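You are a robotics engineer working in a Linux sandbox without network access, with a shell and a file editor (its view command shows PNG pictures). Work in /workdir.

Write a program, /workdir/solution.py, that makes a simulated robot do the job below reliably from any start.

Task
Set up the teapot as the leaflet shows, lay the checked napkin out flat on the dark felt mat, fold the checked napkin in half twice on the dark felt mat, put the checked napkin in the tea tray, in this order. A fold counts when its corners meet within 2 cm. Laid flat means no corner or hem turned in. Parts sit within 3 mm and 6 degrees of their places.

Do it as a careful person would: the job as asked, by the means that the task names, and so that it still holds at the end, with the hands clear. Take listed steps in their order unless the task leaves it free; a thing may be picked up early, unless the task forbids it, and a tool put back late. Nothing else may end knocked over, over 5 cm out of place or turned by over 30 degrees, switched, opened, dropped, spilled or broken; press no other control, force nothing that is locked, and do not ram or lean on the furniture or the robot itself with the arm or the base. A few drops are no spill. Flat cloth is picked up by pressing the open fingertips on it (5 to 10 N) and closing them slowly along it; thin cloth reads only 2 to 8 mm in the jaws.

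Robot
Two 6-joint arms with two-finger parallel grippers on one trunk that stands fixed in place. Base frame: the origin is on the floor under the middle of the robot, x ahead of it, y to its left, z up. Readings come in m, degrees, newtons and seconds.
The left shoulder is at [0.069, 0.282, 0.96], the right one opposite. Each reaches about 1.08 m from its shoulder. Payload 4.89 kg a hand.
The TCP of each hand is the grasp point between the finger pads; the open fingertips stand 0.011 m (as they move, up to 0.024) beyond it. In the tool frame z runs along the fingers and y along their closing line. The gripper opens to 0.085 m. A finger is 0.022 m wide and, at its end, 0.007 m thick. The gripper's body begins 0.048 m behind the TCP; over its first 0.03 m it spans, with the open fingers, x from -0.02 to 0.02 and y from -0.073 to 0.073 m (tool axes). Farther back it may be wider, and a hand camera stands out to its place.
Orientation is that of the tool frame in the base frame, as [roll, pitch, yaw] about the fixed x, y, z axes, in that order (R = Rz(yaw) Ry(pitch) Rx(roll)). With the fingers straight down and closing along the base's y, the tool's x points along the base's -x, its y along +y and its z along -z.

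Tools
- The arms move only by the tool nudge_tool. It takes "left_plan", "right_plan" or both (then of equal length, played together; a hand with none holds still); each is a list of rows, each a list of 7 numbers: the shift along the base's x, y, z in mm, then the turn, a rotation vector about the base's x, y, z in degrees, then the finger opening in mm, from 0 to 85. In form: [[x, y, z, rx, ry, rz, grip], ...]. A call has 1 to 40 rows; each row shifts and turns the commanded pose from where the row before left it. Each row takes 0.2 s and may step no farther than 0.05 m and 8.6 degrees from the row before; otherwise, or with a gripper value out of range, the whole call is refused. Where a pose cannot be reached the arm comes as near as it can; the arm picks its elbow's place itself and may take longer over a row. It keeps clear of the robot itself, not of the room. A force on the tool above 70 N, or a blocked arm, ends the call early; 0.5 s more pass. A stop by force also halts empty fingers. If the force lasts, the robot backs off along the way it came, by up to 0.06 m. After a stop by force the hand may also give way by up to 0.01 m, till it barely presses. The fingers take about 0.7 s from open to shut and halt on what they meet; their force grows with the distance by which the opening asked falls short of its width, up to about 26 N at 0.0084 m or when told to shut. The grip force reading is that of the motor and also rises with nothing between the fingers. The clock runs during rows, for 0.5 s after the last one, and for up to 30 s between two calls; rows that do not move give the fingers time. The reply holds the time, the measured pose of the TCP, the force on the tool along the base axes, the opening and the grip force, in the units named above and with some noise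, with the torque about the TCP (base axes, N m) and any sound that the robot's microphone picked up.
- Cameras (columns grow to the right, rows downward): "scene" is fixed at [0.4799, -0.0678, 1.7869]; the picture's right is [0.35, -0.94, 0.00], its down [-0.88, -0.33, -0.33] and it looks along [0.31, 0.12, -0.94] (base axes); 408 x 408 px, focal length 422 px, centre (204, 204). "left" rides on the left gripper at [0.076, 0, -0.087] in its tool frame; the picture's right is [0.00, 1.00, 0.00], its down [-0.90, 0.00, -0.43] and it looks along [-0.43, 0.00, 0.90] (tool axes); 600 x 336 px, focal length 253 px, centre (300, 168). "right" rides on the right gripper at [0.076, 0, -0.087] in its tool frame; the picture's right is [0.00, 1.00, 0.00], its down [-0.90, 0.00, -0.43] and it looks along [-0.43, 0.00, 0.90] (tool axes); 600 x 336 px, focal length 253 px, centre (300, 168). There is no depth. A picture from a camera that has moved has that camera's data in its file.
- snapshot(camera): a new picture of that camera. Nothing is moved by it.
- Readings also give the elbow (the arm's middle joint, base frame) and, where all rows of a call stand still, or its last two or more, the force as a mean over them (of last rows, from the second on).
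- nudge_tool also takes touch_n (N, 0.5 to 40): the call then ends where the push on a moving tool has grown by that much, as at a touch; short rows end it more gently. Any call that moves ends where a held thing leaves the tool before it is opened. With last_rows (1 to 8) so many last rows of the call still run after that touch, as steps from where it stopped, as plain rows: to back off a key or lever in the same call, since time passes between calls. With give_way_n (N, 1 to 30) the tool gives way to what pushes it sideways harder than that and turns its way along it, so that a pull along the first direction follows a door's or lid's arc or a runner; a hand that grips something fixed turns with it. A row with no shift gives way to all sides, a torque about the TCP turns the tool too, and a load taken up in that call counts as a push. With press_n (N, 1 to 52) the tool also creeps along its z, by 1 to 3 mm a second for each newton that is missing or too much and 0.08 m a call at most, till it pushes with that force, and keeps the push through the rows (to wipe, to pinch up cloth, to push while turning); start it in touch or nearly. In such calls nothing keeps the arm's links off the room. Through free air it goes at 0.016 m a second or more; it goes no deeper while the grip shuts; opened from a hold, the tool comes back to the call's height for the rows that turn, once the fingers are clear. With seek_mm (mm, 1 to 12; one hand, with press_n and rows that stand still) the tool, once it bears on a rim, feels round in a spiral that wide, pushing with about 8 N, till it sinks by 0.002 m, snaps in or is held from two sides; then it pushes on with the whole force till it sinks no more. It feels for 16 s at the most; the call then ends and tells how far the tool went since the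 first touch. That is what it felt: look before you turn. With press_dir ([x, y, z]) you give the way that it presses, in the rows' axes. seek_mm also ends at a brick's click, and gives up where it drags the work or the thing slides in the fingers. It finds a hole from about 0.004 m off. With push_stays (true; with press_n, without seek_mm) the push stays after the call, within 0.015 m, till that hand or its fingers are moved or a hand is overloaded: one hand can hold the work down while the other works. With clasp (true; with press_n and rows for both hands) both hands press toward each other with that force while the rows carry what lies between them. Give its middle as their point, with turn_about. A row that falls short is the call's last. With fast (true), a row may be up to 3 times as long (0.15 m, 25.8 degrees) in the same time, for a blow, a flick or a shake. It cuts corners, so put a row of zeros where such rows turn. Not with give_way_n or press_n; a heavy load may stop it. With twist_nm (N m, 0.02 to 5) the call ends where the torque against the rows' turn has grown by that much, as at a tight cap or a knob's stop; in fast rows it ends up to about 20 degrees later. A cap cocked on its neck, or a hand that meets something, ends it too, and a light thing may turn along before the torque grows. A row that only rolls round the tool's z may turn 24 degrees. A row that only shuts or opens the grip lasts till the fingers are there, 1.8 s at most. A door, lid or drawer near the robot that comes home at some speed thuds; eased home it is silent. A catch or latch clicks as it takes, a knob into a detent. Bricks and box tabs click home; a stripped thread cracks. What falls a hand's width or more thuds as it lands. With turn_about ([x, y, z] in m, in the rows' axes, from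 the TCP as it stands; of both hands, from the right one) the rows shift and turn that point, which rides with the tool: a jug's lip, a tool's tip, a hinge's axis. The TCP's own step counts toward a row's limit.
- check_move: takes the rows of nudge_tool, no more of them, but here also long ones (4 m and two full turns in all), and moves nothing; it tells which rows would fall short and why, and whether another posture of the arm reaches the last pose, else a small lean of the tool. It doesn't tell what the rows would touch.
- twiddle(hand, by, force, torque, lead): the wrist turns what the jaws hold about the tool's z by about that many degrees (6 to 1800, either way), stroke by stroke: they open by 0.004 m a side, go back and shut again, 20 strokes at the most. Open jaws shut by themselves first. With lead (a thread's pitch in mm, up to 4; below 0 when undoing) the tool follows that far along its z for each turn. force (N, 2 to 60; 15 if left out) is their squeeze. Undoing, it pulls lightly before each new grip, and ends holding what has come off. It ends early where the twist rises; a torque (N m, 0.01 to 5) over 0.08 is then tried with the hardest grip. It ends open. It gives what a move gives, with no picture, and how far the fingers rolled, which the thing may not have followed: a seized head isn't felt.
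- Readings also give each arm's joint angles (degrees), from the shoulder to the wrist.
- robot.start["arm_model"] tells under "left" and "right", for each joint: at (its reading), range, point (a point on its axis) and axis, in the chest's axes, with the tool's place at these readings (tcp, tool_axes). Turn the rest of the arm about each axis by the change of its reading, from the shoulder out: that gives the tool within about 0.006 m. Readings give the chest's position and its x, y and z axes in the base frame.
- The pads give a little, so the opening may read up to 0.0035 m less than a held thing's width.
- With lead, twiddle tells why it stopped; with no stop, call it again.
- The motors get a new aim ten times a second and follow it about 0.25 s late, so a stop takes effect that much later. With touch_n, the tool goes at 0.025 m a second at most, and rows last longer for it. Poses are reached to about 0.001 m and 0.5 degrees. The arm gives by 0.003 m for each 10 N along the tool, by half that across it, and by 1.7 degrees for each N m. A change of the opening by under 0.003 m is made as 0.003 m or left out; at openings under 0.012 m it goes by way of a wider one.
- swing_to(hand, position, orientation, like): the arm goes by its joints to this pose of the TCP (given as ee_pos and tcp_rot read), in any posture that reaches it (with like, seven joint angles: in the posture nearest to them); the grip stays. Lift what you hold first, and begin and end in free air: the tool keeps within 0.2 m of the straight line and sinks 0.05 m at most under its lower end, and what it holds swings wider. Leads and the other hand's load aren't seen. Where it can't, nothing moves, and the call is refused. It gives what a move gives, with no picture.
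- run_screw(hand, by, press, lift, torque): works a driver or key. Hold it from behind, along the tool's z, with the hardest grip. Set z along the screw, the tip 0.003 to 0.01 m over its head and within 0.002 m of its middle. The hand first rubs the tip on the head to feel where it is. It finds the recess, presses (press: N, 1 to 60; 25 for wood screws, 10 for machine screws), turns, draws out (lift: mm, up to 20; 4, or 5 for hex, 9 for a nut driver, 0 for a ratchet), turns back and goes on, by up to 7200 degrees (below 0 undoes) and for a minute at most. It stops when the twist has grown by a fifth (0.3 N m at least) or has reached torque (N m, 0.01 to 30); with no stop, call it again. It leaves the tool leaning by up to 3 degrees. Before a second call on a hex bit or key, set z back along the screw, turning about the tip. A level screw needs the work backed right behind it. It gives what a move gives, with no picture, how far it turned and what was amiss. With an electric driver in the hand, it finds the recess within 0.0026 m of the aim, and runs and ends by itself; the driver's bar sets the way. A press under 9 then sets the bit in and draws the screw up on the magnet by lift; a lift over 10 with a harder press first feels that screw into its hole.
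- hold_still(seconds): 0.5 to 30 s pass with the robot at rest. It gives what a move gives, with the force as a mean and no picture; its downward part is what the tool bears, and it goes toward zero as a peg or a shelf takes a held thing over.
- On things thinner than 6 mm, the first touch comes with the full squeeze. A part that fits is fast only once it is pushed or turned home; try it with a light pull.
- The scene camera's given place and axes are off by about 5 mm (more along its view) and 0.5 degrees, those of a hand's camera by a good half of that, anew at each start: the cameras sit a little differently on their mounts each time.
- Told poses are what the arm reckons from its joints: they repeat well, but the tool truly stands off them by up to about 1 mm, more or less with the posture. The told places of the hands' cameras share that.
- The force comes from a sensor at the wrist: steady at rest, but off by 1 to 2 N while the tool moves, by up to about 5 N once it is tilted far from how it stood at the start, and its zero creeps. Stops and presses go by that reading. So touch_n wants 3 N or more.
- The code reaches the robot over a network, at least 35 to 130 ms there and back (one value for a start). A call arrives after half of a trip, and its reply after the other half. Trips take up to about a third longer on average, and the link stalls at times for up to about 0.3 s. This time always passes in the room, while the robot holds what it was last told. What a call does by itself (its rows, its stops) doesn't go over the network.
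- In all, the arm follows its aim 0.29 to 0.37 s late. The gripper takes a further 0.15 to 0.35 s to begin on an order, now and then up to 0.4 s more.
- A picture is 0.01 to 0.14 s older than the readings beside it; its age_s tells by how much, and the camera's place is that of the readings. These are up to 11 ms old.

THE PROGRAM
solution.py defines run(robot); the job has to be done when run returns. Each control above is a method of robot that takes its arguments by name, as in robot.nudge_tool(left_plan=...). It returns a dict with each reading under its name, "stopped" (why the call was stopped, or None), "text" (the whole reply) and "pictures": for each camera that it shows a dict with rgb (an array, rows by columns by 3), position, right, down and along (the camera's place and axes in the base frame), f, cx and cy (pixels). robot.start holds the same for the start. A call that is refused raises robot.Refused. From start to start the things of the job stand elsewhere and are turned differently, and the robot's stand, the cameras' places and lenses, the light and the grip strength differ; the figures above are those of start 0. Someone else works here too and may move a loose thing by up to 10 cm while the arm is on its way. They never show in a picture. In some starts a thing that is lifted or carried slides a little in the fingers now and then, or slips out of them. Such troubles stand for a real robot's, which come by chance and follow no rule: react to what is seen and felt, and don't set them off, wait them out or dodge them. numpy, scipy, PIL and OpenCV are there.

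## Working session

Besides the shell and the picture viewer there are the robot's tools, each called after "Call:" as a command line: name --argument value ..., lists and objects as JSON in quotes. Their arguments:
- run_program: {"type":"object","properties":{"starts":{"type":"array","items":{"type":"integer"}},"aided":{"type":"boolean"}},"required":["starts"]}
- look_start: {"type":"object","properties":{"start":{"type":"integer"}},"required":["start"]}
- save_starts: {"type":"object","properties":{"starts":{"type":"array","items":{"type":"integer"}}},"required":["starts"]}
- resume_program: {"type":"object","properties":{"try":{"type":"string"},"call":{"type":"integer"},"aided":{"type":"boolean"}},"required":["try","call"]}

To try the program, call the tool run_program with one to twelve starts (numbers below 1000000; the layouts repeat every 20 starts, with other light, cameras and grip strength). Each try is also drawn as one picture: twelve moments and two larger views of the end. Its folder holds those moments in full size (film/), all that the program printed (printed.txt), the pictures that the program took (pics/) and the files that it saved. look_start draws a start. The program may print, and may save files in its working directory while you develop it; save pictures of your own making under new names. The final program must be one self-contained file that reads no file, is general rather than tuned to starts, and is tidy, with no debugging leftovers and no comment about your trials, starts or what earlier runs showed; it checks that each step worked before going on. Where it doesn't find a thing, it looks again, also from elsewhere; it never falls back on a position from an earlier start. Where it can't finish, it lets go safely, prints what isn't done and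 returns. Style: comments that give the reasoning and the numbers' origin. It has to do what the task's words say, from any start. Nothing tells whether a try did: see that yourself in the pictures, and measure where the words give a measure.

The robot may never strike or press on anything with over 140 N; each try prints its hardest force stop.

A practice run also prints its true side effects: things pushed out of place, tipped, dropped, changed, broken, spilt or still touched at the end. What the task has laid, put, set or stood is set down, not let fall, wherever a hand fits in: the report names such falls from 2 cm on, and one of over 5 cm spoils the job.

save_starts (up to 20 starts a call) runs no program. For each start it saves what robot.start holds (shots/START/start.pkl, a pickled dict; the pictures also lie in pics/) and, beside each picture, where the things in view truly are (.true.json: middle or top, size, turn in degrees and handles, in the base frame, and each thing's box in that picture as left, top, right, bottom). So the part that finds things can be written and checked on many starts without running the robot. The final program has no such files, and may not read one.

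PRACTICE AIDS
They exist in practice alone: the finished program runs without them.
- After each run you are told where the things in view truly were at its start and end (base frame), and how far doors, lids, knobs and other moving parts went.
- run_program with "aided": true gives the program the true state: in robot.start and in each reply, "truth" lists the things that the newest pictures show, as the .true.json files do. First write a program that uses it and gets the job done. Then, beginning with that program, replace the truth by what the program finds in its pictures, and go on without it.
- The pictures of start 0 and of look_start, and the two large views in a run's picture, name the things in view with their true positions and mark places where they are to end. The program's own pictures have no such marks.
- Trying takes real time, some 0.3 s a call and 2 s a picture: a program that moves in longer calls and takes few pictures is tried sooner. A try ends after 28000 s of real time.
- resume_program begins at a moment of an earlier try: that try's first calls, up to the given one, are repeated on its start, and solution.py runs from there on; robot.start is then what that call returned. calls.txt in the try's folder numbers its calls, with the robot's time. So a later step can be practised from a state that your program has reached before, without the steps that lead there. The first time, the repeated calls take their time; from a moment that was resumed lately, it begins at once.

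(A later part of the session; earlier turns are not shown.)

```bash
cd /workdir/dev; cat p1_core.py p5_sheet.py
```

```text
import itertools

import cv2
import numpy as np
from scipy import ndimage
from scipy.interpolate import CubicSpline
from scipy.spatial.transform import Rotation

MM = 0.001
UP = np.array([0.0, 0.0, 1.0])
ROW_S = 0.2                  # duration of one row of nudge_tool
OPEN = 85.0                  # widest opening, mm
TABLE = 0.74                 # a standard table's height; a first guess that the hands' cameras refine


class Stuck(Exception):
    """A step that could not be done; the message says which."""


# ---------------------------------------------------------------- geometry

def unit(v):
    v = np.asarray(v, float)
    return v / (np.linalg.norm(v, axis=-1, keepdims=True) + 1e-12)


def wrap(degrees, period=360.0):
    return (degrees + period / 2) % period - period / 2


def ramp(value, none, full):
    return np.clip((value - none) / (full - none), 0, 1)


def heading(v):
    return np.degrees(np.arctan2(v[1], v[0]))


def toward(degrees):
    return np.array([np.cos(np.radians(degrees)), np.sin(np.radians(degrees)), 0.0])


def at(xy, z):
    return np.array([xy[0], xy[1], z], float)


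def apart(a, b):
    """Distance as seen from above."""
    return float(np.hypot(a[0] - b[0], a[1] - b[1]))


def turned(degrees):
    return Rotation.from_rotvec(np.asarray(degrees, float), degrees=True).as_matrix()


def turn_of(R):
    return Rotation.from_matrix(R).as_rotvec(degrees=True)


class Pose:
    """A rigid frame: origin p and axes R (columns)."""

    def __init__(self, p, R=None):
        self.p = np.array(p, float)
        self.R = np.eye(3) if R is None else R

    def __matmul__(self, other):
        return Pose(self.out(other.p), self.R @ other.R)

    def inverse(self):
        return Pose(-self.p @ self.R, self.R.T)

    def out(self, points):
        return np.asarray(points) @ self.R.T + self.p

    def into(self, points):
        return (np.asarray(points) - self.p) @ self.R

    def moved(self, shift):
        return Pose(self.p + shift, self.R)

    def raised(self, height):
        return self.moved(height * UP)

    @property
    def yaw(self):
        return heading(self.R[:, 0])

    @property
    def tilt(self):
        return np.degrees(np.arccos(np.clip(self.R[2, 2], -1, 1)))


def upright(p, yaw=0.0):
    return Pose(p, turned(yaw * UP))


FINGERS_DOWN = np.diag([-1.0, 1.0, -1.0])


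def tool(p, yaw=0.0, lean=0.0, side=0.0):
    """Tool pose whose camera faces `yaw` and whose fingertips swing `lean` degrees that way.

    Leaning keeps the pads upright; `side` swings the fingertips to the left of `yaw`.
    """
    return Pose(p, turned(yaw * UP) @ turned([0, -lean, 0]) @ turned([side, 0, 0]) @ FINGERS_DOWN)


def yaw_and_swing(pose):
    """Splits a tool's orientation into a roll about the vertical and a swing away from it."""
    x, y, z, w = Rotation.from_matrix(pose.R @ FINGERS_DOWN).as_quat()
    yaw = wrap(2 * np.degrees(np.arctan2(z, w)))
    return yaw, turn_of(pose.R @ FINGERS_DOWN @ turned(-yaw * UP))


def between(a, b, shares):
    """Tool poses from a to b. The roll never passes 180 degrees, where the wrist has its stop."""
    (yaw_a, swing_a), (yaw_b, swing_b) = yaw_and_swing(a), yaw_and_swing(b)
    return [Pose(a.p + s * (b.p - a.p), turned(swing_a + s * (swing_b - swing_a))
                 @ turned((yaw_a + s * (yaw_b - yaw_a)) * UP) @ FINGERS_DOWN) for s in shares]


def swept_angle(a, b):
    (yaw_a, swing_a), (yaw_b, swing_b) = yaw_and_swing(a), yaw_and_swing(b)
    return np.hypot(yaw_b - yaw_a, np.linalg.norm(swing_b - swing_a))


def tip_reach(opening):
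    """How far the fingertips stand beyond the TCP: they ride on 57 mm parallel links,
    which gives the stated 11 mm when open and 24 mm when nearly shut."""
    sideways = 37.6 - (OPEN - opening) / 2
    return min(np.sqrt(57.15 ** 2 - sideways ** 2) - 32.5, 24.0) * MM


def tips_at(point, opening, yaw=0.0, lean=0.0, side=0.0):
    """Tool pose that has the middle between the fingertips at `point`."""
    pose = tool(point, yaw, lean, side)
    return pose.moved(-tip_reach(opening) * pose.R[:, 2])


# The gripper as boxes in the tool frame: (half x, inner y, outer y, from, to), in mm, with y
# counted from the pad's face and the last two from the fingertip back. Measured in the hand
# camera's pictures: pad, its backing, inner link, outer link.
FINGER_BOXES = np.array([(11, 0, 7, 0, 38), (8, 0, 13, 8, 40), (20, -4, 16, 36, 70), (18, 0, 33, 42, 75)]) * MM
BODY_BOXES = np.array([((-20, -40, -80), (20, 40, -48)),        # knuckles, as stated
                       ((-42, -45, -200), (42, 45, -78)),       # housing and wrist
                       ((55, -24, -125), (105, 24, -72))]) * MM  # camera, with a margin


def gripper_boxes(opening):
    half, tip = opening * MM / 2, tip_reach(opening)
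    boxes = []
    for x, inner, outer, start, end in FINGER_BOXES:
        boxes.append([(-x, half + inner, tip - end), (x, half + outer, tip - start)])
        boxes.append([(-x, -half - outer, tip - end), (x, -half - inner, tip - start)])
    return np.concatenate([boxes, BODY_BOXES])


def gripper_points(opening):
    """Points all over the gripper, for clearance checks."""
    grid = np.array(list(itertools.product((0, 0.5, 1), repeat=3)))
    return np.concatenate([low + grid * (high - low) for low, high in gripper_boxes(opening)])


# ---------------------------------------------------------------- pictures

# The hand camera in the tool frame; columns: right, down, along.
CAMERA = Pose([0.07645, 0.0, -0.087], np.array([[0, 1, 0], [-0.90259, 0, -0.4305], [-0.4305, 0, 0.90259]]).T)


def told_pose(picture):
    u, _, vt = np.linalg.svd(np.array([picture["right"], picture["down"], picture["along"]], float).T)
    return Pose(picture["position"], u @ vt)


class View:
    """A picture with the pose of its camera and, for a hand's camera, of the gripper in it."""

    def __init__(self, picture, camera, gripper=None, opening=OPEN, cast=(0.0, 0.0)):
        self.rgb, self.cast = np.asarray(picture["rgb"]), cast
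        self.smooth = cv2.GaussianBlur(self.rgb.astype(np.float32), (0, 0), 0.7)
        self.camera, self.gripper, self.opening = camera, gripper, opening
        self.f = picture["f"]
        self.centre = np.array([picture["cx"], picture["cy"]]) - 0.5
        self.size = np.array(self.rgb.shape[1::-1])
        self.cache = {}

    def pixel(self, points):
        q = self.camera.into(points)
        return q[..., :2] / np.maximum(q[..., 2:], 1e-3) * self.f + self.centre

    def ray(self, pixels):
        flat = (np.asarray(pixels, float) - self.centre) / self.f
        return unit(np.concatenate([flat, np.ones_like(flat[..., :1])], -1) @ self.camera.R.T)

    def on_level(self, pixels, z):
        ray = self.ray(pixels)
        return self.camera.p + ray * (z - self.camera.p[2]) / np.minimum(ray[..., 2:], -1e-3)

    def sample(self, image, pixels):
        """Values of `image` between its pixels; `pixels` has the shape (m, n, 2)."""
        pixels = np.clip(pixels, -9, 9999).astype(np.float32)
        return np.concatenate([cv2.remap(image, part[..., 0], part[..., 1], cv2.INTER_LINEAR,
                                         borderMode=cv2.BORDER_REPLICATE)
                               for part in np.split(pixels, range(30000, len(pixels), 30000))])

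    def tint(self):
        """Per pixel log(red / green) and log(blue / green), less the camera's colour cast."""
        log = np.log(self.smooth + 4)
        return log[..., 0] - log[..., 1] - self.cast[0], log[..., 2] - log[..., 1] - self.cast[1]

    def hidden(self):
        """The pixels that the hand's own fingers cover, and the picture's border."""
        if "hidden" not in self.cache:
            mask = np.pad(np.zeros(self.size[::-1] - 2, np.uint8), 1, constant_values=1)
            if self.gripper is not None:
                for box in gripper_boxes(self.opening)[:-2]:
                    corners = self.pixel(self.gripper.out(list(itertools.product(*box.T))))
                    cv2.fillConvexPoly(mask, cv2.convexHull(corners.round().astype(np.int32)), 1)
            self.cache["hidden"] = mask > 0
        return self.cache["hidden"]

    def colour(self, name):
        """0 to 1 per pixel: how well it fits the named colour; 0.5 where the fingers are.

        Tints against the felt's grey: glaze (-0.36, 0.18), amber glass (0.3, -0.45),
        tray (0.21, -0.35), table (-0.15, -0.2), wax (0.05, -0.1).
        """
        if name not in self.cache:
            red, blue = self.tint()
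            light = self.smooth.mean(2)
            if name == "blue":
                fit = ramp(blue - red, 0.12, 0.25)
            elif name == "warm":
                fit = ramp(red - blue, 0.25, 0.4)
            elif name == "green":
                fit = ramp(np.minimum(-red, -blue), 0.04, 0.1)
            elif name == "grey":
                fit = ramp(np.hypot(red, blue), 0.22, 0.13)
            elif name == "felt":  # lenient, as it is asked before the cast is known
                fit = ramp(light, 120, 95) * ramp(blue - red, 0.52, 0.4) * ramp(blue, -0.12, -0.07)
            elif name == "white":
                fit = ramp(self.smooth.min(2), 135, 175) * ramp(np.hypot(red, blue), 0.32, 0.22)
            else:  # "line": lighter than both its sides and under 12 mm wide
                width = int(self.f * 6 * MM / (self.camera.p[2] - TABLE)) * 2 + 3
                ground = cv2.morphologyEx(light, cv2.MORPH_OPEN, np.ones((width, width)))
                fit = ramp(light / (ground + 1), 1.08, 1.3) * ramp(np.abs(red - blue), 0.25, 0.15)
            self.cache[name] = np.where(self.hidden(), 0.5, fit).astype(np.float32)
        return self.cache[name]

    def shows(self, points):
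        """Which points lie in the picture and not behind the hand's own fingers."""
        pixels = self.pixel(points)
        shown = np.all((pixels > 2) & (pixels < self.size - 3), axis=-1)
        if self.gripper is not None:
            eye = self.gripper.into(self.camera.p)
            way = self.gripper.into(points) - eye + 1e-9
            for low, high in gripper_boxes(self.opening)[:-2]:
                a, b = (low - 0.7 * MM - eye) / way, (high + 0.7 * MM - eye) / way
                enters, leaves = np.minimum(a, b).max(-1), np.maximum(a, b).min(-1)
                shown &= (enters > leaves) | (enters > 1)
        return shown

    def normals(self, points, tangents):
        pixels = self.pixel(points)
        along = unit(self.pixel(points + 0.1 * MM * tangents) - pixels)
        return pixels, np.stack([-along[..., 1], along[..., 0]], -1)

    def edges_near(self, points, tangents, reach):
        """For each model edge point the colour edge nearest across it, within `reach` pixels."""
        pixels, normals = self.normals(points, tangents)
        along = normals[:, ::-1] * [1, -1]
        steps = np.arange(-reach - 1, reach + 1.01, 0.5)
        line = pixels[:, None] + steps[:, None] * normals[:, None]
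        colours = sum(self.sample(self.smooth, line + s * along[:, None]) for s in (-1.5, 0, 1.5)) / 3
        slope = np.linalg.norm(colours[:, 2:] - colours[:, :-2], axis=2)
        inner, steps = slope[:, 1:-1], steps[2:-2]
        peaks = inner * (inner >= slope[:, 2:]) * (inner >= slope[:, :-2])
        # The root keeps a strong edge nearby from drowning a weaker one in the right place.
        best = (np.sqrt(peaks) * np.exp(-0.5 * (steps / reach) ** 2)).argmax(1)
        rows = np.arange(len(best))
        a, b, c = (slope[rows, best + k] for k in range(3))
        offset = steps[best] + np.clip(0.25 * (a - c) / np.minimum(a - 2 * b + c, -1e-6), -0.5, 0.5)
        return pixels + offset[:, None] * normals, normals, peaks[rows, best] > 5.0  # grain stays under 5

    def edge_strength(self, pixels, normals, blur):
        """0 to 1: how clearly an edge runs across `normals` at `pixels`, give or take `blur` pixels."""
        if blur not in self.cache:
            gx, gy = (cv2.Sobel(self.smooth, cv2.CV_32F, *d, scale=1 / 8) for d in ((1, 0), (0, 1)))
            tensor = np.dstack([(gx * gx).sum(2), 2 * (gx * gy).sum(2), (gy * gy).sum(2)])
            tensor /= tensor[..., :1] + tensor[..., 2:] + 10.0 ** 2  # 10 levels a pixel count half
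            self.cache[blur] = cv2.GaussianBlur(tensor, (0, 0), blur)
        tensor = self.sample(self.cache[blur], pixels)
        nx, ny = normals[..., 0], normals[..., 1]
        lead = (tensor[..., 0] - tensor[..., 2]) * (nx * nx - ny * ny) + 2 * tensor[..., 1] * nx * ny
        return np.maximum(lead, 0)


def segments(ends, count):
    """Points and tangents spread over straight edges given by their ends."""
    a, b = ends[:, None, 0], ends[:, None, 1]
    points = a + (np.arange(count)[:, None] + 0.5) / count * (b - a)
    return points.reshape(-1, 3), np.repeat(unit(b - a)[:, 0], count, axis=0)


def fit_pose(view, outline, pose, spread, reaches=(4, 2.5, 1.5, 1.5), start=None):
    """Moves a model until its edges lie on the picture's.

    outline(pose) gives the visible edge points and tangents in the model's frame. `spread`
    says how far the pose may be off (3 shifts in mm, 3 turns in degrees; 0 pins it).
    Returns the pose and the share of the edge that was found within a pixel.
    """
    spread = np.asarray(spread, float) * [MM, MM, MM, 1, 1, 1]
    free = np.flatnonzero(spread)

    def posed(x):
        change = np.zeros(6)
        change[free] = x * spread[free]
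        return Pose(pose.p + change[:3], turned(change[3:]) @ pose.R)

    x, share = np.zeros(len(free)), 0.0
    if start is not None:
        x = np.r_[start.p - pose.p, turn_of(start.R @ pose.R.T)][free] / spread[free]
    for reach in reaches:
        now = posed(x)
        points, tangents = outline(now)
        if len(points) < 12:
            return now, 0.0
        edges, normals, found = view.edges_near(now.out(points), tangents @ now.R.T, reach)

        def gaps(x):
            return ((view.pixel(posed(x).out(points)) - edges) * normals).sum(1)

        gap = gaps(x)
        slope = np.stack([(gaps(x + 0.01 * e) - gap) / 0.01 for e in np.eye(len(x))], 1)
        step = np.zeros(len(x))
        for _ in range(6):
            # Neighbouring points err alike, so each counts as if it were 1.5 pixels off.
            weight = found / (1 + ((gap + slope @ step) / (reach / 3)) ** 2) / 1.5 ** 2
            step = -np.linalg.solve(slope.T @ (slope * weight[:, None]) + np.eye(len(x)), slope.T @ (weight * gap) + x)
        x = x + step
        share = np.mean(found & (np.abs(gap + slope @ step) < 1.0))
    return posed(x), share


# Edges of the open right-hand finger in the tool frame (mm), measured with a camera that
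# had been calibrated from many viewpoints. The other finger is their mirror image.
FINGER_EDGES = np.array([
    [(11.5, 48.9, -25), (11.5, 48.9, 3)], [(11.3, 44.0, -25), (11.3, 44.0, 3)],
    [(-10.8, 42.65, -25), (-10.8, 42.65, 5)], [(5, 42.2, 9.5), (-6, 42.2, 9.5)],
    [(11, 48.2, -26.7), (11, 44.6, -26.7)], [(11.2, 48.0, 7.2), (11.2, 44.0, 7.2)],
    [(17.5, 66.7, -54), (17.5, 67.9, -44.6)], [(6.4, 66.1, -32.4), (6.4, 61, -30.6)],
    [(7.9, 55.4, -22), (7.9, 55.4, -12)]]) * MM


def camera_on_tool(pictures):
    """Where a hand's camera truly sits, from the open fingers in its pictures.

    The told mount is some 3 mm off, and the parts fit with 1 mm to spare. The mean of
    several pictures keeps the fingers sharp and washes the background out.
    """
    mean = dict(pictures[0], rgb=np.mean([p["rgb"] for p in pictures], axis=0))
    view = View(mean, Pose(np.zeros(3)))
    points, tangents = segments(np.concatenate([FINGER_EDGES, FINGER_EDGES * [1, -1, 1]]), 10)
    told = CAMERA.inverse()
    across, along = np.arange(-8, 8.1, 0.8), np.arange(-13, 13.1, 1.0)
    shifts = np.array(list(itertools.product(across, across, along))) * MM
    pixels, normals = view.normals(told.out(points) + shifts[:, None], tangents @ told.R.T)
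    rough = told.moved(shifts[view.edge_strength(pixels, normals, 1.0).mean(1).argmax()])
    pose, share = fit_pose(view, lambda _: (points, tangents), rough, (3, 3, 3, 0.4, 0.4, 0.4), (2.5, 2, 1.5, 1.5))
    return pose.inverse(), share


# ---------------------------------------------------------------- the arms

class Hand:
    """One arm: its readings, what it can reach, its moves and its camera."""

    def __init__(self, rig, name):
        self.rig, self.name = rig, name
        self.side = 1 if name == "left" else -1
        self.grip = OPEN
        self.mount, self.cast = CAMERA, (0.0, 0.0)
        start = rig.reading
        # The camera's told place and the tool's differ by a steady fraction of a millimetre.
        # Everything is measured through the camera, so its version is the one to go by.
        self.bias = (told_pose(start["pictures"][name]) @ CAMERA.inverse()).p - start[name + "_ee_pos"]
        model = start["arm_model"][name]
        point, axis = np.array(model["point"]), np.array(model["axis"])

        def span(a, b):
            return np.linalg.norm(np.cross(point[b] - point[a], axis[1]))

        self.base = point[0] + start["chest position"]
        self.upper, self.fore, self.wrist = span(1, 3), span(3, 4), abs((point[6] - point[5]) @ axis[5])
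        self.inset = abs((point[5] - point[0]) @ axis[1])
        self.length = abs((model["tcp"] - point[5]) @ axis[6])

    @property
    def pose(self):
        reading = self.rig.reading
        return Pose(reading[self.name + "_ee_pos"] + self.bias,
                    Rotation.from_euler("xyz", reading[self.name + "_tcp_rot"], degrees=True).as_matrix())

    @property
    def opening(self):
        return self.rig.reading[self.name + "_grip_width"] / MM

    @property
    def force(self):
        return np.array(self.rig.reading[self.name + "_contact_force"])

    def slack(self, pose):
        """By how much the arm could stretch further at this pose; below 0 it is out of reach."""
        fingers = pose.R[:, 2]
        wrist = pose.p - self.length * fingers - self.base
        azimuth = heading(wrist) + self.side * np.degrees(np.arcsin(self.inset / max(apart(wrist, (0, 0)), 0.2)))
        across = toward(azimuth + 90)
        stretch = np.linalg.norm(wrist - (wrist @ across) * across - self.wrist * unit(np.cross(fingers, across)))
        if abs(yaw_and_swing(pose)[0] - azimuth) > 160:  # the last joint stops at 175 degrees
            return -1.0
        return self.upper + self.fore - stretch

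    def reaches(self, *poses, spare=4 * MM):
        return all(self.slack(pose) > spare for pose in poses)

    def go(self, *poses, **how):
        return self.rig.go({self: poses}, **how)

    def settle(self, pose, within=0.3 * MM):
        """A move ends up to 1 mm off; short moves after it take that out."""
        for _ in range(3):
            if np.linalg.norm(self.pose.p - pose.p) < within and swept_angle(self.pose, pose) < 0.3:
                break
            self.go(pose, speed=0.02, rest=1)

        self.rig.set_grips({self: opening})

    def picture(self):
        return self.rig.robot.snapshot(camera=self.name)["pictures"][self.name]

    def view(self, picture=None):
        picture = picture or self.picture()
        gripper = told_pose(picture) @ CAMERA.inverse()
        return View(picture, gripper @ self.mount, gripper, self.opening, self.cast)


class Rig:
    """The robot: turns lists of tool poses into rows and keeps the newest readings."""

    def __init__(self, robot):
        self.robot, self.reading, self.cast = robot, robot.start, (0.0, 0.0)
        self.left, self.right = self.hands = Hand(self, "left"), Hand(self, "right")

    def nudge(self, plans, **options):
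        """Plays rows, 40 to a call. Returns why the robot stopped early, or None."""
        for first in range(0, len(next(iter(plans.values()))), 40):
            rows = {hand.name + "_plan": np.asarray(plan, float)[first:first + 40].tolist()
                    for hand, plan in plans.items()}
            self.reading = self.robot.nudge_tool(**rows, **options)
            if self.reading["stopped"]:
                return self.reading["stopped"]
        return None

    def go(self, paths, speed=0.2, spin=35.0, rest=0, **options):
        """Takes each hand through its poses, all in step. speed: m/s, spin: degrees/s."""
        paths = {hand: [hand.pose, *poses] for hand, poses in paths.items()}
        seconds = np.max([[max(np.linalg.norm(b.p - a.p) / speed, swept_angle(a, b) / spin)
                           for a, b in zip(poses, poses[1:])] for poses in paths.values()], axis=0)
        clock = np.r_[0, np.cumsum(seconds + 1e-6)]
        ticks = np.interp(np.linspace(0, clock[-1], int(np.ceil(clock[-1] / ROW_S)) + 1), clock, range(len(clock)))
        plans = {}
        for hand, poses in paths.items():
            legs = np.minimum(ticks.astype(int), len(poses) - 2)
            stops = [between(poses[leg], poses[leg + 1], [tick - leg])[0] for leg, tick in zip(legs, ticks)]
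            plans[hand] = [[*(b.p - a.p) / MM, *turn_of(b.R @ a.R.T), hand.grip] for a, b in zip(stops, stops[1:])]
            plans[hand] += [[0] * 6 + [hand.grip]] * rest
        return self.nudge(plans, **options)

    def set_grips(self, openings):
        for hand, opening in openings.items():
            hand.grip = float(np.clip(opening, 0, OPEN))
        return self.nudge({hand: [[0] * 6 + [hand.grip]] * 2 for hand in openings})

    def scene(self):
        picture = self.robot.snapshot(camera="scene")["pictures"]["scene"]
        return View(picture, told_pose(picture), cast=self.cast)


# ---------------------------------------------------------------- seeing the napkin
# Measured on the napkin lying flat: a 278 mm square with seven stripes each way, 12 mm wide.
# The outer stripes run 14 mm from two neighbouring hems and 25 mm from the other two.

NAPKIN = 278 * MM
MARGINS = (14.3, 25.5)


class Corner:
    """A point of the outline; `inward` halves its angle. `score` (up to 1) tells how well the
    stripes there fit a true corner."""

    def __init__(self, p, inward, score=0.0):
        self.p, self.inward, self.score = p, inward, score

    @property
    def true(self):
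        return self.score > 0.75


def corner_patterns(steps):
    """How red a corner is along its two hems, for each pair of margins and small errors in them."""
    def stripes(margin):
        return ramp(np.abs(wrap(steps - margin, NAPKIN / MM / 7)), 8, 4)

    patterns = []
    for a, b, off_a, off_b in itertools.product(MARGINS, MARGINS, (-2.5, 0, 2.5), (-2.5, 0, 2.5)):
        pattern = np.add.outer(stripes(a + off_a), stripes(b + off_b)).ravel()
        patterns.append(unit(pattern - pattern.mean()))
    return np.array(patterns)


class Sheet:
    """The napkin in one picture, redrawn in 1 mm cells as seen from straight above."""

    STEPS = np.arange(3, 37, 1.5)
    PATTERNS = corner_patterns(STEPS)

    def __init__(self, view, low, high, z):
        self.view, self.low, self.z = view, np.array(low[:2]), z
        x, y = np.meshgrid(np.arange(low[0], high[0], MM), np.arange(low[1], high[1], MM), indexing="ij")
        self.grid = np.dstack([x, y])
        pixels = view.pixel(np.dstack([x, y, np.full(x.shape, z)]))
        # Tints (red, blue) against the felt: cream (0.06, -0.13), stripe (0.22, -0.14), table
        # (-0.14, -0.18), tray (0.21, -0.35). Glare washes them out, but only the cloth glares in red.
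        red, blue = view.tint()
        fit = np.maximum(ramp(red - blue, 0.07, 0.19) * ramp(blue, -0.29, -0.21),
                         ramp(view.smooth[..., 0], 215, 235) * ramp(blue, -0.2, -0.12) * ramp(red, -0.08, -0.03))
        blind = cv2.dilate(view.hidden().astype(np.uint8), np.ones((5, 5)))
        self.blind = view.sample(blind, pixels) > 0
        self.red = np.clip(view.sample(red.astype(np.float32), pixels), 0.06, 0.4)
        cloth = (view.sample(fit.astype(np.float32), pixels) > 0.5) & ~self.blind
        cloth = ndimage.binary_fill_holes(ndimage.binary_closing(ndimage.binary_opening(cloth), iterations=2))
        labels, count = ndimage.label(cloth)
        # Only the napkin has both cream and deep red in it.
        cream, crossings = (np.bincount(labels[part], minlength=count + 2)[1:] for part in (self.red < 0.12, self.red > 0.3))
        likeness = np.minimum(cream / 10, crossings)
        self.found = likeness.max() > 60
        self.mask = labels == likeness.argmax() + 1
        if self.found:
            line = max(cv2.findContours(self.mask.astype(np.uint8), cv2.RETR_EXTERNAL, cv2.CHAIN_APPROX_NONE)[0], key=len)
            run = np.r_[0, np.cumsum(np.linalg.norm(np.diff(line[:, 0], axis=0), axis=1))]
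            cells = line[np.searchsorted(run, np.arange(run[-1])), 0, ::-1]  # one for each millimetre
            self.outline = self.sharpened(ndimage.gaussian_filter1d(self.points(cells), 1.0, axis=0, mode="wrap"))
            self.middle = self.points(np.argwhere(self.mask)).mean(0)
            self.share = cv2.contourArea(self.outline[:, :2].astype(np.float32)) / NAPKIN ** 2
            unseen = ndimage.binary_dilation(np.pad(self.blind[1:-1, 1:-1], 1, constant_values=True), iterations=3)
            self.cut = unseen[tuple(cells.T)]

    def points(self, cells):
        return np.c_[self.low + cells * MM, np.full(len(cells), self.z)]

    def sharpened(self, line):
        """Blur spreads the bright cloth's tint by a pixel or two; its edge is where the colour changes fastest."""
        outward = unit(np.cross(np.roll(line, -4, 0) - np.roll(line, 4, 0), UP))
        outward *= np.sign(((line - line.mean(0)) * outward).sum())
        steps = np.arange(-6, 3.1, 0.5) * MM
        colours = self.view.sample(self.view.smooth, self.view.pixel(line[:, None] + steps[:, None] * outward[:, None]))
        slope = ndimage.uniform_filter1d(np.linalg.norm(colours[:, 4:] - colours[:, :-4], axis=2), 7, axis=0, mode="wrap")
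        return line + ndimage.uniform_filter1d(steps[2:-2][slope.argmax(1)], 7, mode="wrap")[:, None] * outward

    def values(self, image, points):
        return ndimage.map_coordinates(image.astype(np.float32), ((points[..., :2] - self.low) / MM).T, order=1).T

    def corner(self, index):
        """The outline at this index, taken for a corner."""
        def stretch(way, start, end):
            return self.outline.take(index + way * np.arange(start, end), axis=0, mode="wrap")

        point = self.outline[index]
        near = np.argwhere(self.mask & (np.linalg.norm(self.grid - point[:2], axis=2) < 35 * MM))
        best = Corner(point, unit(self.points(near).mean(0) - point))
        for length in (16, 28):  # a hem may soon vanish under another layer
            sides = [stretch(way, 4, length) for way in (-1, 1)]
            hems = [unit(side[-4:].mean(0) - side[:4].mean(0)) for side in sides]
            if abs(hems[0] @ hems[1]) > 0.45:
                continue
            back_to_tip = np.linalg.lstsq(np.c_[hems[0], -hems[1]], sides[1].mean(0) - sides[0].mean(0), rcond=None)[0]
            tip = sides[0].mean(0) + back_to_tip[0] * hems[0]
            patch = tip + MM * (self.STEPS[:, None, None] * hems[0] + self.STEPS[None, :, None] * hems[1])
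            red = (self.values(self.red, patch) * self.values(self.mask, patch)).ravel()
            score = (self.PATTERNS @ unit(red - red.mean())).max() - 20 * max(apart(tip, point) - 3 * MM, 0)
            if score > max(best.score, 0.5):
                best = Corner(tip, unit(hems[0] + hems[1]), score)
        return best

    def corners(self):
        """The outline's sharp outward bends, the likeliest true corner first."""
        back, ahead = (unit(np.roll(self.outline, way, 0) - self.outline) for way in (18, -18))
        sharp = (back * ahead).sum(1)
        peaks = (sharp == ndimage.maximum_filter1d(sharp, 21, mode="wrap")) & (sharp > -0.7)
        peaks &= self.values(self.mask, self.outline + 4 * MM * unit(back + ahead)) > 0.5
        peaks &= ~ndimage.maximum_filter1d(self.cut, 25, mode="wrap")
        return sorted(map(self.corner, np.flatnonzero(peaks)), key=lambda corner: -corner.score)

    def extreme(self, measure):
        """The corner at which `measure`, one value for each point of the outline, is greatest."""
        blunt = self.corner(int(measure.argmax()))
        return max([blunt, *(corner for corner in self.corners() if apart(corner.p, blunt.p) < 15 * MM)],
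                   key=lambda corner: corner.score)

    def square(self):
        """The four corners of a napkin that lies more or less open: near left, near right, far left, far right."""
        yaw = wrap(self.box()[0].yaw, 90)
        return [self.extreme(self.outline @ toward(yaw + turn)) for turn in (135, -135, 45, -45)]

    def box(self):
        """The tightest rectangle round the outline: its frame, with x along the shorter side,
        and its half sides."""
        middle, sides, angle = cv2.minAreaRect((self.outline[:, :2] / MM).astype(np.float32))
        return upright(at(np.array(middle) * MM, self.z), angle + 90 * (sides[0] > sides[1])), np.sort(sides) * MM / 2
```

```bash
cd /workdir/dev; sed -n 1,330p p6_napkin.py
```

```text
# ---------------------------------------------------------------- handling the napkin

class Setback(Exception):
    """The napkin got away or does not lie as it should; it is put down and looked at anew."""


def tips(hand):
    return hand.pose.out((0, 0, tip_reach(hand.opening)))


def tilted(pose, degrees, yaw):
    """A shut tool's pose swung about its fingertips, so that they point `degrees` more toward `yaw`."""
    tip = pose.out((0, 0, tip_reach(0)))
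    R = turned(-degrees * toward(yaw + 90)) @ pose.R
    return Pose(tip - tip_reach(0) * R[:, 2], R)


def reachable(hand, poses):
    """The first of the poses that the hand reaches with 15 mm to spare, else the nearest."""
    return max(poses, key=lambda pose: min(hand.slack(pose), 15 * MM))


class Napkin:
    """Flattens, folds and stows the napkin.

    A grip on cloth bears under 3 N, so nothing is pulled taut by force: the hands keep to
    distances that the cloth is known to span.
    """

    def __init__(self, table):
        self.table, self.rig = table, table.rig
        self.left, self.right = self.hands = table.rig.hands
        self.mat = table.place[MAT]
        # Which way the open side of the first fold faces, so that both hands reach for both folds.
        self.slant = 49 - 68 * self.mat.p[1]

    # -- looking

    def sheet(self, view, middle, radius, hand=None):
        low = np.maximum(middle[:2] - radius, (self.table.front, -np.inf))
        high = np.minimum(middle[:2] + radius, (self.mat.p[0] + (MAT_HALF + 70) * MM, np.inf))
        return Sheet(view, low, high, self.table.ground(middle, hand) + 2 * MM)

    def find(self):
        """Where the napkin lies, from the scene camera or else from the hands' cameras."""
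        self.table.park()
        sheet = self.sheet(self.table.scene(), self.mat.p, 0.75)
        for aside in (0, 0.35, -0.3):
            if not sheet.found:
                sheet = self.look(self.mat.p + (0, aside, 0))
        if not sheet.found:
            raise Stuck("the napkin is not to be seen")
        return sheet.middle

    def look(self, middle, height=0.44, hand=None):
        """The napkin from above; the fingers leave 0.8 times the camera's height free."""
        def pose(lean):
            eye = at(middle, self.mat.p[2] + height) - height * np.tan(np.radians(16 + lean)) * toward(0)
            return tool(eye - tool((0, 0, 0), 0, lean).out(CAMERA.p), 0, lean)

        if hand is None:
            hand = max(self.hands, key=lambda hand: hand.slack(pose(0)))
            self.table.park(*(other for other in self.hands if other is not hand))
        hand.grip = OPEN
        self.table.travel(hand, reachable(hand, map(pose, (-8, 0, 10, 20))))
        hand.set_grip(OPEN)
        sheet = self.sheet(hand.view(), middle, 0.35, hand)
        seen("look", sheet)
        return sheet

    def survey(self):
        sheet = self.look(self.find())
        if not sheet.found:
            raise Setback("the napkin is not where it was")
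        return sheet

    # -- gripping

    def holds(self, hand):
        """Empty jaws read 0, a pinched single layer about 2 mm."""
        return hand.grip == 0 and hand.opening > 1.0

    def on_cloth(self, hand, point, span, yaw, lean):
        """The pose with the fingertips round `point` and their lowest edge on what the cloth lies on."""
        return tips_at(at(point, self.table.ground(point, hand) + 11 * MM * abs(np.sin(np.radians(lean)))), span, yaw, lean)

    def lower(self, poses):
        """Brings the fingertips to 4 mm over their places, from where press_n takes over."""
        self.rig.go({hand: [pose.raised(max(hand.pose.p[2] - pose.p[2], 0.05)), pose.raised(0.04)]
                     for hand, pose in poses.items()})
        self.rig.go({hand: [pose.raised(4 * MM)] for hand, pose in poses.items()}, speed=0.08, rest=1)

    def pinch_pose(self, hand, point, yaw, span):
        """The most upright pose with the open fingertips round `point` that the hand reaches, or None."""
        azimuth = heading(point - hand.base) + 10 * hand.side
        yaw = azimuth + np.clip(wrap(yaw - azimuth), -150, 150)  # the wrist's stop
        away = 1 if abs(yaw - azimuth) < 90 else -1
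        for lean in range(0, 31, 5):
            pose = self.on_cloth(hand, point, span, yaw, away * lean)
            if hand.reaches(pose, pose.raised(0.08)) and \
                    self.table.clearance(pose.out(gripper_points(span)), self.table.posts()) > 3 * MM:
                return pose
        return None

    def pinch(self, poses, span, press=7.0, still=None):
        """Presses the open fingertips on the cloth and closes them along it.

        `still` gives for a hand the direction of the finger that is to stay where it is. The
        last 17 mm are closed lifted: fingers that rub on the felt never reach their full squeeze.
        """
        self.rig.set_grips({hand: span for hand in poses})
        self.lower(poses)
        snap("touch", *(hand.name for hand in poses))
        widths = np.linspace(span, 17, int((span - 17) / 4) + 1)
        plans = {}
        for hand, pose in poses.items():
            drift = pose.R[:, 1] * np.sign(pose.R[:, 1] @ still[hand]) if still else np.zeros(3)
            plans[hand] = [[0] * 6 + [span]] * 5 + [[*drift * (widths[0] - widths[1]) / 2, 0, 0, 0, width]
                                                    for width in widths[1:]] + [[0] * 6 + [17]] * 3
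            hand.grip = 0
        self.rig.nudge(plans, press_n=press, press_dir=[0, 0, -1])
        self.rig.nudge({hand: [[0, 0, 4, 0, 0, 0, 17], [0] * 6 + [17]] for hand in poses})
        self.shut(*poses)
        return all(self.holds(hand) for hand in poses)

    def unpinch(self, hands, span):
        """A pinch played backward: it spreads the ridge out again."""
        self.rig.nudge({hand: [[0] * 7] * 5 + [[0] * 6 + [width] for width in (*range(13, span, 4), span, span)]
                        for hand in hands}, press_n=4, press_dir=[0, 0, -1])
        for hand in hands:
            hand.grip = span
        self.rig.go({hand: [backed(hand.pose, 0.06)] for hand in hands}, speed=0.1)

    def shut(self, *hands):
        for _ in range(2):  # a call ends early when one of two hands comes up empty
            if not self.rig.nudge({hand: [[0] * 7] for hand in hands}):
                break
        note("shut", [(hand.name, round(hand.opening, 1), self.rig.reading[hand.name + "_gripper_force"]) for hand in hands])

    def take_corner(self, hand, corner, slack=None):
        """Pinches a corner into a ridge along its diagonal, after a look from close by.

        `slack` points along a hem that the other hand holds: the finger on that side stays put.
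        """
        for span, inset, press in ((42, 34, 7), (50, 44, 9), (42, 30, 10)):
            pose = self.pinch_pose(hand, corner.p + inset * MM * corner.inward, heading(corner.inward), span)
            if pose is None:
                break
            hand.set_grip(OPEN)
            self.table.travel(hand, pose.raised(0.08))
            sheet = self.sheet(hand.view(), corner.p, 0.12, hand)
            seen("close", sheet)
            near = [other for other in sheet.corners() if apart(other.p, corner.p) < 0.03] if sheet.found else []
            if near:
                corner = max(near, key=lambda other: other.score - apart(other.p, corner.p) / 0.03)
            elif sheet.values(sheet.mask, (corner.p + inset * MM * corner.inward)[None])[0] < 0.5:
                break
            pose = self.pinch_pose(hand, corner.p + inset * MM * corner.inward, heading(corner.inward), span) or pose
            if self.pinch({hand: pose}, span, press, None if slack is None else {hand: slack}):
                return corner
            self.let_go(hand)
        raise Setback("a corner could not be pinched up")

    def carry(self, paths, speed=0.12, **how):
        """Moves the hands that hold the napkin, and makes sure that they still do."""
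        for hand, path in paths.items():
            if not hand.reaches(*path, spare=0):
                note("REACH", hand.name, [round(hand.slack(p), 3) for p in path])
        stopped = self.rig.go(paths, speed=speed, rest=1, **how)
        if stopped or not all(self.holds(hand) for hand in paths):
            note("lost", stopped, [hand.opening for hand in self.hands])
            raise Setback("the napkin slipped")

    def let_go(self, *hands, opening=40):
        self.rig.nudge({hand: [[0] * 6 + [width] for width in (*range(14, opening, 7), opening, opening)] for hand in hands})
        for hand in hands:
            hand.grip = opening
        self.rig.go({hand: [backed(hand.pose, 0.06)] for hand in hands}, speed=0.08)

    def put_down(self):
        """Sets down whatever the hands still hold, over the mat's left half, and lets go."""
        holding = [hand for hand in self.hands if self.holds(hand)]
        idle = [hand for hand in self.hands if hand not in holding]
        if idle:
            self.let_go(*idle)
            self.table.park(*idle)
        for hand in holding if len(holding) == 1 and tips(holding[0])[2] > self.mat.p[2] + 0.03 else ():
            low = tips_at(at(self.mat.p + (-0.08, 0.06, 0), self.table.level[hand] + 0.02), 0, yaw_and_swing(hand.pose)[0])
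            hand.go(low.moved(0.04 * toward(0)).raised(max(hand.pose.p[2] - low.p[2], 0.2)), low, speed=0.12)
        if len(holding) == 2:
            self.rig.go({hand: [hand.pose.raised(min(0, self.mat.p[2] + 0.02 - tips(hand)[2]))] for hand in holding}, speed=0.08)
        if holding:
            self.let_go(*holding)

    # -- laying it flat

    def drag(self, poses, shifts, press):
        """Presses the fingertips on the cloth and draws them along, all hands in step. The pads
        grip the cloth better than what lies under it does, so it goes along until it is taut."""
        self.lower(poses)
        count = int(max(np.linalg.norm(shift) for shift in shifts.values()) / (8 * MM)) + 4
        rest = {hand: [[0] * 6 + [hand.grip]] for hand in poses}
        self.rig.nudge({hand: rest[hand] * 5 + [[*at(shift, 0) / MM / count, 0, 0, 0, hand.grip]] * count + rest[hand]
                        for hand, shift in shifts.items()}, press_n=press, press_dir=[0, 0, -1])
        snap("drag", *(hand.name for hand in poses))
        self.rig.go({hand: [hand.pose.raised(0.05)] for hand in poses}, speed=0.1)

    def stroke(self, lines):
        """Draws the shut fingertips along each hand's line."""
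        poses = {}
        for hand, line in lines.items():
            for lean in range(0, 46, 5):
                poses[hand], end = (self.on_cloth(hand, point, 0, heading(line[1] - hand.base), lean) for point in line)
                if hand.reaches(poses[hand], end, poses[hand].raised(0.05), end.raised(0.05)):
                    break
            hand.grip = 0
        self.drag(poses, {hand: end - start for hand, (start, end) in lines.items()}, 4)

    def is_flat(self, sheet):
        """A full square with four true corners, on the mat; a turned-in hem or corner leaves a gap."""
        corners = sheet.square()
        ring = (np.array([corners[k].p[:2] for k in (0, 1, 3, 2)]) / MM).astype(np.float32)
        gap = max(cv2.pointPolygonTest(ring, tuple(point), True) for point in sheet.outline[::3, :2] / MM) * MM
        shortest = np.linalg.norm(ring - np.roll(ring, 1, 0), axis=1).min() * MM
        inside = np.abs(self.mat.into(sheet.outline)[:, :2]).max() < MAT_HALF * MM
        note("flat?", sheet.share, shortest, gap, inside, [round(c.score, 2) for c in corners], sheet.cut.sum())
        return sheet.share > 0.972 and shortest > NAPKIN - 7 * MM and gap < 8 * MM and inside \
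            and all(corner.true for corner in corners)

    def flatten(self):
        for attempt in range(3):
            sheet = self.survey()
            if sheet.share < 0.6 or attempt > 0:
                self.take_hem(sheet)
                self.lay()
                sheet = self.look(self.mat.p)
            for way in (-1, 1) * 3:
                if not sheet.found or sheet.share < 0.55:
                    break
                if self.is_flat(sheet):
                    return sheet
                sheet = self.look(self.smooth(sheet, way))
        raise Stuck("the napkin does not lie flat")

    def smooth(self, sheet, way):
        """Draws the near (-1) or the far (1) corners out to where those of a flat napkin would be.
        What trails comes out smooth; a hem that is turned under unrolls by half of the way drawn."""
        corners = sheet.square()
        near, far = corners[:2], corners[2:]
        led = far if way > 0 else near
        across = sum(left.p - right.p for left, right in (near, far))
        along = sum(b.p - a.p for a, b in zip(near, far))
        yaw = np.clip((heading(along) + heading(across) - 90) / 2, -6, 6)
        extent = np.ptp(sheet.outline @ toward(yaw))
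        lack = max(NAPKIN - min(extent, *(apart(a.p, b.p) for a, b in zip(near, far))), 0)
        hem = np.mean([corner.p for corner in led], axis=0)
        middle = hem + way * (2 * lack + 0.012 - NAPKIN / 2) * toward(yaw) - self.mat.p
        frame = upright(at(self.mat.p + np.clip(middle, (-0.034, -0.025, 0), (0.025, 0.025, 0)), sheet.z), yaw)
        lines = {}
        for hand, corner in zip(self.hands, led):
            start = corner.p + 0.024 * unit(corner.inward + unit(sheet.middle - corner.p))
            goal = frame.out((way * (NAPKIN / 2 - 0.017), hand.side * (NAPKIN / 2 - 0.016), 0))
            lines[hand] = start, goal
        note("smooth", way, yaw, lack, frame.p, [b - a for a, b in lines.values()], [c.score for c in corners])
        self.stroke(lines)
        return frame.p

    def gets_at(self, hand, corner):
        return self.pinch_pose(hand, corner.p + 0.034 * corner.inward, heading(corner.inward), 42) is not None

    def farthest(self, hand, near, *held):
        """Looks round `near` for the corner that lies farthest from the held points."""
        sheet = self.look(near, 0.34, hand)
        if not sheet.found:
            raise Setback("the napkin is not where it was laid")
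        return sheet.extreme(np.min([np.linalg.norm((sheet.outline - point)[:, :2], axis=1) for point in held], axis=0))

    def take_hem(self, sheet):
        """Gets two neighbouring corners of a crumpled napkin into the hands.

        Drawn out by one corner it makes a kite, whose tail is the opposite corner. Hung from
        both it makes a triangle, whose tip is a neighbour of each.
        """
        left, right = self.hands
        corners = [corner for corner in sheet.corners() if self.gets_at(left, corner)]
        if not corners:
            self.fetch(sheet)
        self.table.park(right)
        # What sticks out farthest is more often a corner than a fold.
        self.take_corner(left, max(corners, key=lambda corner: corner.score + apart(corner.p, sheet.middle) / 0.3))
        self.draw_out()
        head = tips(left)
        tail = self.farthest(right, head - 0.29 * toward(90), head)
        self.carry({left: [left.pose.moved(-0.02 * toward(90))]})
        tail = self.take_corner(right, tail)
        self.hang(0, min(apart(tail.p, head) - 0.02, 0.3), [(-0.05, 0.22, 10), (0.1, 0.24, 25)],
                  [(0.08, 0.19, 25), (0.01, 0.13, 15), (-0.11, 0.04, 0), (-0.15, 0.012, 0)])
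        ends = tips(left), tips(right)
        self.let_go(left)
        tip = self.farthest(left, np.mean(ends, axis=0) + 0.13 * toward(0), *ends)
        self.carry({right: [right.pose.moved(0.015 * unit(at(tip.p - ends[1], 0)))]})
        self.take_corner(left, tip, ends[1] - tip.p)

    def fetch(self, sheet):
        """Brings the napkin onto the mat from where the left hand cannot get at it."""
        inner = ndimage.distance_transform_edt(sheet.mask)
        point = sheet.points(np.argwhere(inner == inner.max()))[0]
        for hand in self.right, self.left:
            pose = self.pinch_pose(hand, point, heading(point - hand.base), 55)
            if pose:
                self.table.park(*(other for other in self.hands if other is not hand))
                self.table.travel(hand, pose.raised(0.08))
                if self.pinch({hand: pose}, 55):
                    self.carry({hand: [hand.pose.moved((-0.05, 0, 0.25))]})
                raise Setback("the napkin lay out of reach")
        raise Stuck("no hand reaches the napkin")

    def draw_out(self):
        """Hangs the napkin from the left hand and lays it along the table's front, its head to the left."""
        hand = self.left

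        def pose(y, height, tilt):
            point = (self.table.front + 0.13, hand.base[1] + y, self.table.level[hand] + height)
            return tips_at(point, 0, -90, tilt)

        start = hand.pose
        self.carry({hand: [start.raised(0.08), between(start, pose(-0.3, 0.4, 0), [0.6])[0].raised(0.15), pose(-0.52, 0.4, 20)]})
        self.carry({hand: [pose(-0.5, 0.36, 20), pose(-0.36, 0.27, 20), pose(-0.17, 0.05, 20), pose(-0.08, 0.015, 20)]})
```

```bash
cd /workdir/dev; sed -n 331,800p p6_napkin.py
```

```text
    def hang(self, splay, spacing, *legs):
        """Lifts the napkin with both hands and takes it through the stops of `legs`: x from the
        mat's middle, height, and how far the fingers tilt away from the robot at the least.

        splay: by how much the pinched ridges point toward the robot rather than at each other.
        """
        def pose(hand, x, height, least):
            point = at(self.mat.p + (x, hand.side * spacing / 2, 0), self.table.level[hand] + height)
            return reachable(hand, (tilted(tips_at(point, 0, -hand.side * (90 + splay)), tilt, 0) for tilt in range(least, 70, 5)))

        inward = unit(at(tips(self.right) - tips(self.left), 0)) * 0.008
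        self.carry({hand: [hand.pose.moved(hand.side * inward + 0.06 * UP)] for hand in self.hands}, speed=0.08)
        for leg in legs:
            self.carry({hand: [pose(hand, *stop) for stop in leg] for hand in self.hands})
            snap("hang", "scene", "right")

    def lay(self):
        """With the fingers nearly level the pinched ridges point down, and the napkin hangs open."""
        self.hang(45, min(apart(tips(self.left), tips(self.right)) + 0.01, 0.21), [(-0.05, 0.2, 30), (-0.13, 0.31, 65)],
                  [(-0.15, 0.26, 65), (-0.06, 0.18, 60), (0.08, 0.04, 35), (0.12, 0.012, 25)])
        self.let_go(*self.hands, opening=22)

    # -- folding

    def drape(self, middle, yaw):
        """Lifts the ridge that the hands hold, so that the two halves hang against each other, and
        lays them round `middle`, trailing toward `yaw`."""
        ends = [tips(hand) for hand in self.hands]
        bar = upright(np.mean(ends, axis=0), heading(ends[0] - ends[1]) - 90)
        holds = {hand: bar.inverse() @ hand.pose.raised(bar.p[2] - end[2]) for hand, end in zip(self.hands, ends)}

        def pose(hand, place, x, height, least):
            frame = upright(at(place.p, self.table.level[hand]), place.yaw)
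            return reachable(hand, (frame @ Pose((x, 0, height), turned([0, -tilt, 0])) @ holds[hand]
                                    for tilt in range(least, 61, 5)))

        def through(place, *stops):
            self.carry({hand: [pose(hand, place, *stop) for stop in stops] for hand in self.hands}, speed=0.1)

        through(bar, (0, 0.06, 0))
        through(upright((bar.p + middle) / 2, (bar.yaw + yaw) / 2), (0.02, 0.16, 15))
        through(upright(middle, yaw), (0.125, 0.15, 40))
        snap("drape", "scene")
        through(upright(middle, yaw), (0.115, 0.12, 45), (0.005, 0.025, 50), (-0.05, 0.01, 50))
        # The lower fingers lie under the fold: they stay down while the jaws open, then slide out.
        for hand in self.hands:
            hand.grip = 16
        self.rig.go({hand: [hand.pose.raised(6 * MM)] for hand in self.hands}, rest=4)
        self.rig.go({hand: [backed(hand.pose, 0.04)] for hand in self.hands}, speed=0.05)
        self.rig.go({hand: [hand.pose.raised(0.07)] for hand in self.hands})

    def folded(self, middle, length, width, height):
        """Looks at the folded napkin. Layers that are off by d widen its outline by d / 2 or more."""
        sheet = self.look(middle, height)
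        if not sheet.found or sheet.cut.any():
            sheet = self.survey()
        frame, half = sheet.box()
        note("folded?", half * 2, sheet.share, frame.yaw, frame.p)
        if not np.all(np.abs(2 * half - (width, length) - 4 * MM) < 14 * MM) or sheet.share < 0.93 * length * width / NAPKIN ** 2:
            raise Setback("the corners do not meet")
        return sheet

    def fold_once(self, sheet):
        """Pinches the middles of the side hems. The fold is laid aslant, so that the hands can
        stand side by side along the next one."""
        corners = np.array([corner.p for corner in sheet.square()])
        ends = (corners[:2] + corners[2:]) / 2
        poses = {hand: self.pinch_pose(hand, end + 0.018 * unit(other - end), heading(other - end), 45)
                 for hand, end, other in zip(self.hands, ends, ends[::-1])}
        for hand, pose in poses.items():
            self.table.travel(hand, pose.raised(0.1))
        if not self.pinch(poses, 45):
            raise Setback("a hem could not be pinched up")
        middle = self.mat.p + (-0.02, 0.02 - 0.05 * self.mat.p[1], 0)
        self.drape(middle, self.slant)
        return self.folded(middle, NAPKIN, NAPKIN / 2, 0.36)

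    def on_edge(self, hand, point, yaw, span, lean, inset):
        """The pose that puts the fingertips' lowest edge `inset` inside the napkin's edge near
        `point`, after a look from close by."""
        edge = upright(point, yaw)
        pose = self.on_cloth(hand, edge.out((inset + 11 * MM * np.cos(np.radians(lean)), 0, 0)), span, yaw, lean)
        hand.set_grip(OPEN)
        self.table.travel(hand, reachable(hand, (tilted(backed(pose, 0.06), tilt, 0) for tilt in range(0, 21, 5))))
        close = self.sheet(hand.view(), point, 0.06, hand)
        seen("close", close)
        x, y, _ = edge.into(close.outline).T if close.found else np.zeros((3, 0))
        under = (np.abs(x) < 0.018) & (np.abs(np.abs(y) - span * MM / 2) < 0.006)
        if not under.any():
            raise Setback("the napkin is not where it was")
        note("edge", hand.name, np.percentile(x[under], [0, 50, 100]) / MM)
        return pose.moved(np.median(x[under]) * edge.R[:, 0])

    def fold_twice(self, sheet):
        """Fingertips on top move only the top layer. So that is first drawn back a little; then
        the left fingertips bear on the lower layer's hem, and the top layer rides along."""
        frame, half = sheet.box()
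        across = frame.R[:, 0] * np.sign(frame.R[:, 0] @ toward(self.slant))
        fold, hem = frame.p - half[0] * across, frame.p + half[0] * across
        for back, inset in (12, -1), (7, -2), (5, -3):
            pose = self.pinch_pose(self.right, fold + 0.035 * across, heading(across), 70)
            self.table.park(self.left)
            self.right.set_grip(70)
            self.table.travel(self.right, pose.raised(0.05))
            self.drag({self.right: pose}, {self.right: -back * MM * across}, 3)
            poses = {self.right: self.on_edge(self.right, fold, heading(across), 48, 10, 1 * MM),
                     self.left: self.on_edge(self.left, hem, heading(-across), 48, 13, inset * MM)}
            # A ridge of one layer reads 2.0 mm, one of two layers 2.8 mm or more.
            if self.pinch(poses, 48, press=5) and self.left.opening > 2.5:
                snap("f2", "left", "right")
                # The nearer to the robot's middle line, the better both hands reach.
                middle = self.mat.p - (0, 0.045 + 0.3 * self.mat.p[1], 0)
                self.drape(middle, 0)
                return self.folded(middle, NAPKIN / 2, NAPKIN / 2, 0.3)
            snap("f2no", "left", "right")
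            self.unpinch(self.hands, 48)
        raise Setback("the two layers could not be pinched up together")

    # -- into the tray

    def stow(self, sheet):
        """Draws the napkin over the rim by the corner where all four layers are joined. Its loose
        corners trail all the way, so none gets turned under."""
        hand, tray = self.right, self.table.place[TRAY].p
        frame, half = sheet.box()
        corner = min((frame.out((x * half[0], y * half[1], 0)) for x in (1, -1) for y in (1, -1)), key=lambda p: p[0] + p[1])
        inward = unit(frame.p - corner)
        pose = self.pinch_pose(hand, corner + 0.022 * inward, heading(inward), 66)
        self.table.park(self.left)
        self.table.travel(hand, pose.raised(0.08))
        if not self.pinch({hand: pose}, 66, press=4):
            raise Setback("the folded napkin could not be pinched up")

        def stop(x, y, height, yaw):
            return tips_at(at(tray + (x, y, 0), self.table.ground(tray, hand) + height), 0, yaw, 20)

        self.carry({hand: [hand.pose.moved(0.04 * UP - 0.02 * inward), stop(-0.07, 0.115, 0.05, 65), stop(-0.06, -0.05, 0.05, 85)]}, speed=0.06)
        self.carry({hand: [stop(-0.075, -0.065, 0.035, 70), stop(-0.128, -0.063, 0.012, 45), stop(-0.133, -0.063, 0.007, 45)]}, speed=0.06)
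        self.let_go(hand, opening=50)
        self.folded(tray + (-0.08, -0.01, 0), NAPKIN / 2, NAPKIN / 2, 0.28)

    def finish(self):
        for _ in range(8):
            try:
                return self.stow(self.fold_twice(self.fold_once(self.flatten())))
            except Setback as setback:
                print("starting on the napkin again:", setback)
                self.put_down()
        raise Stuck("the napkin is not folded and in the tray")
```

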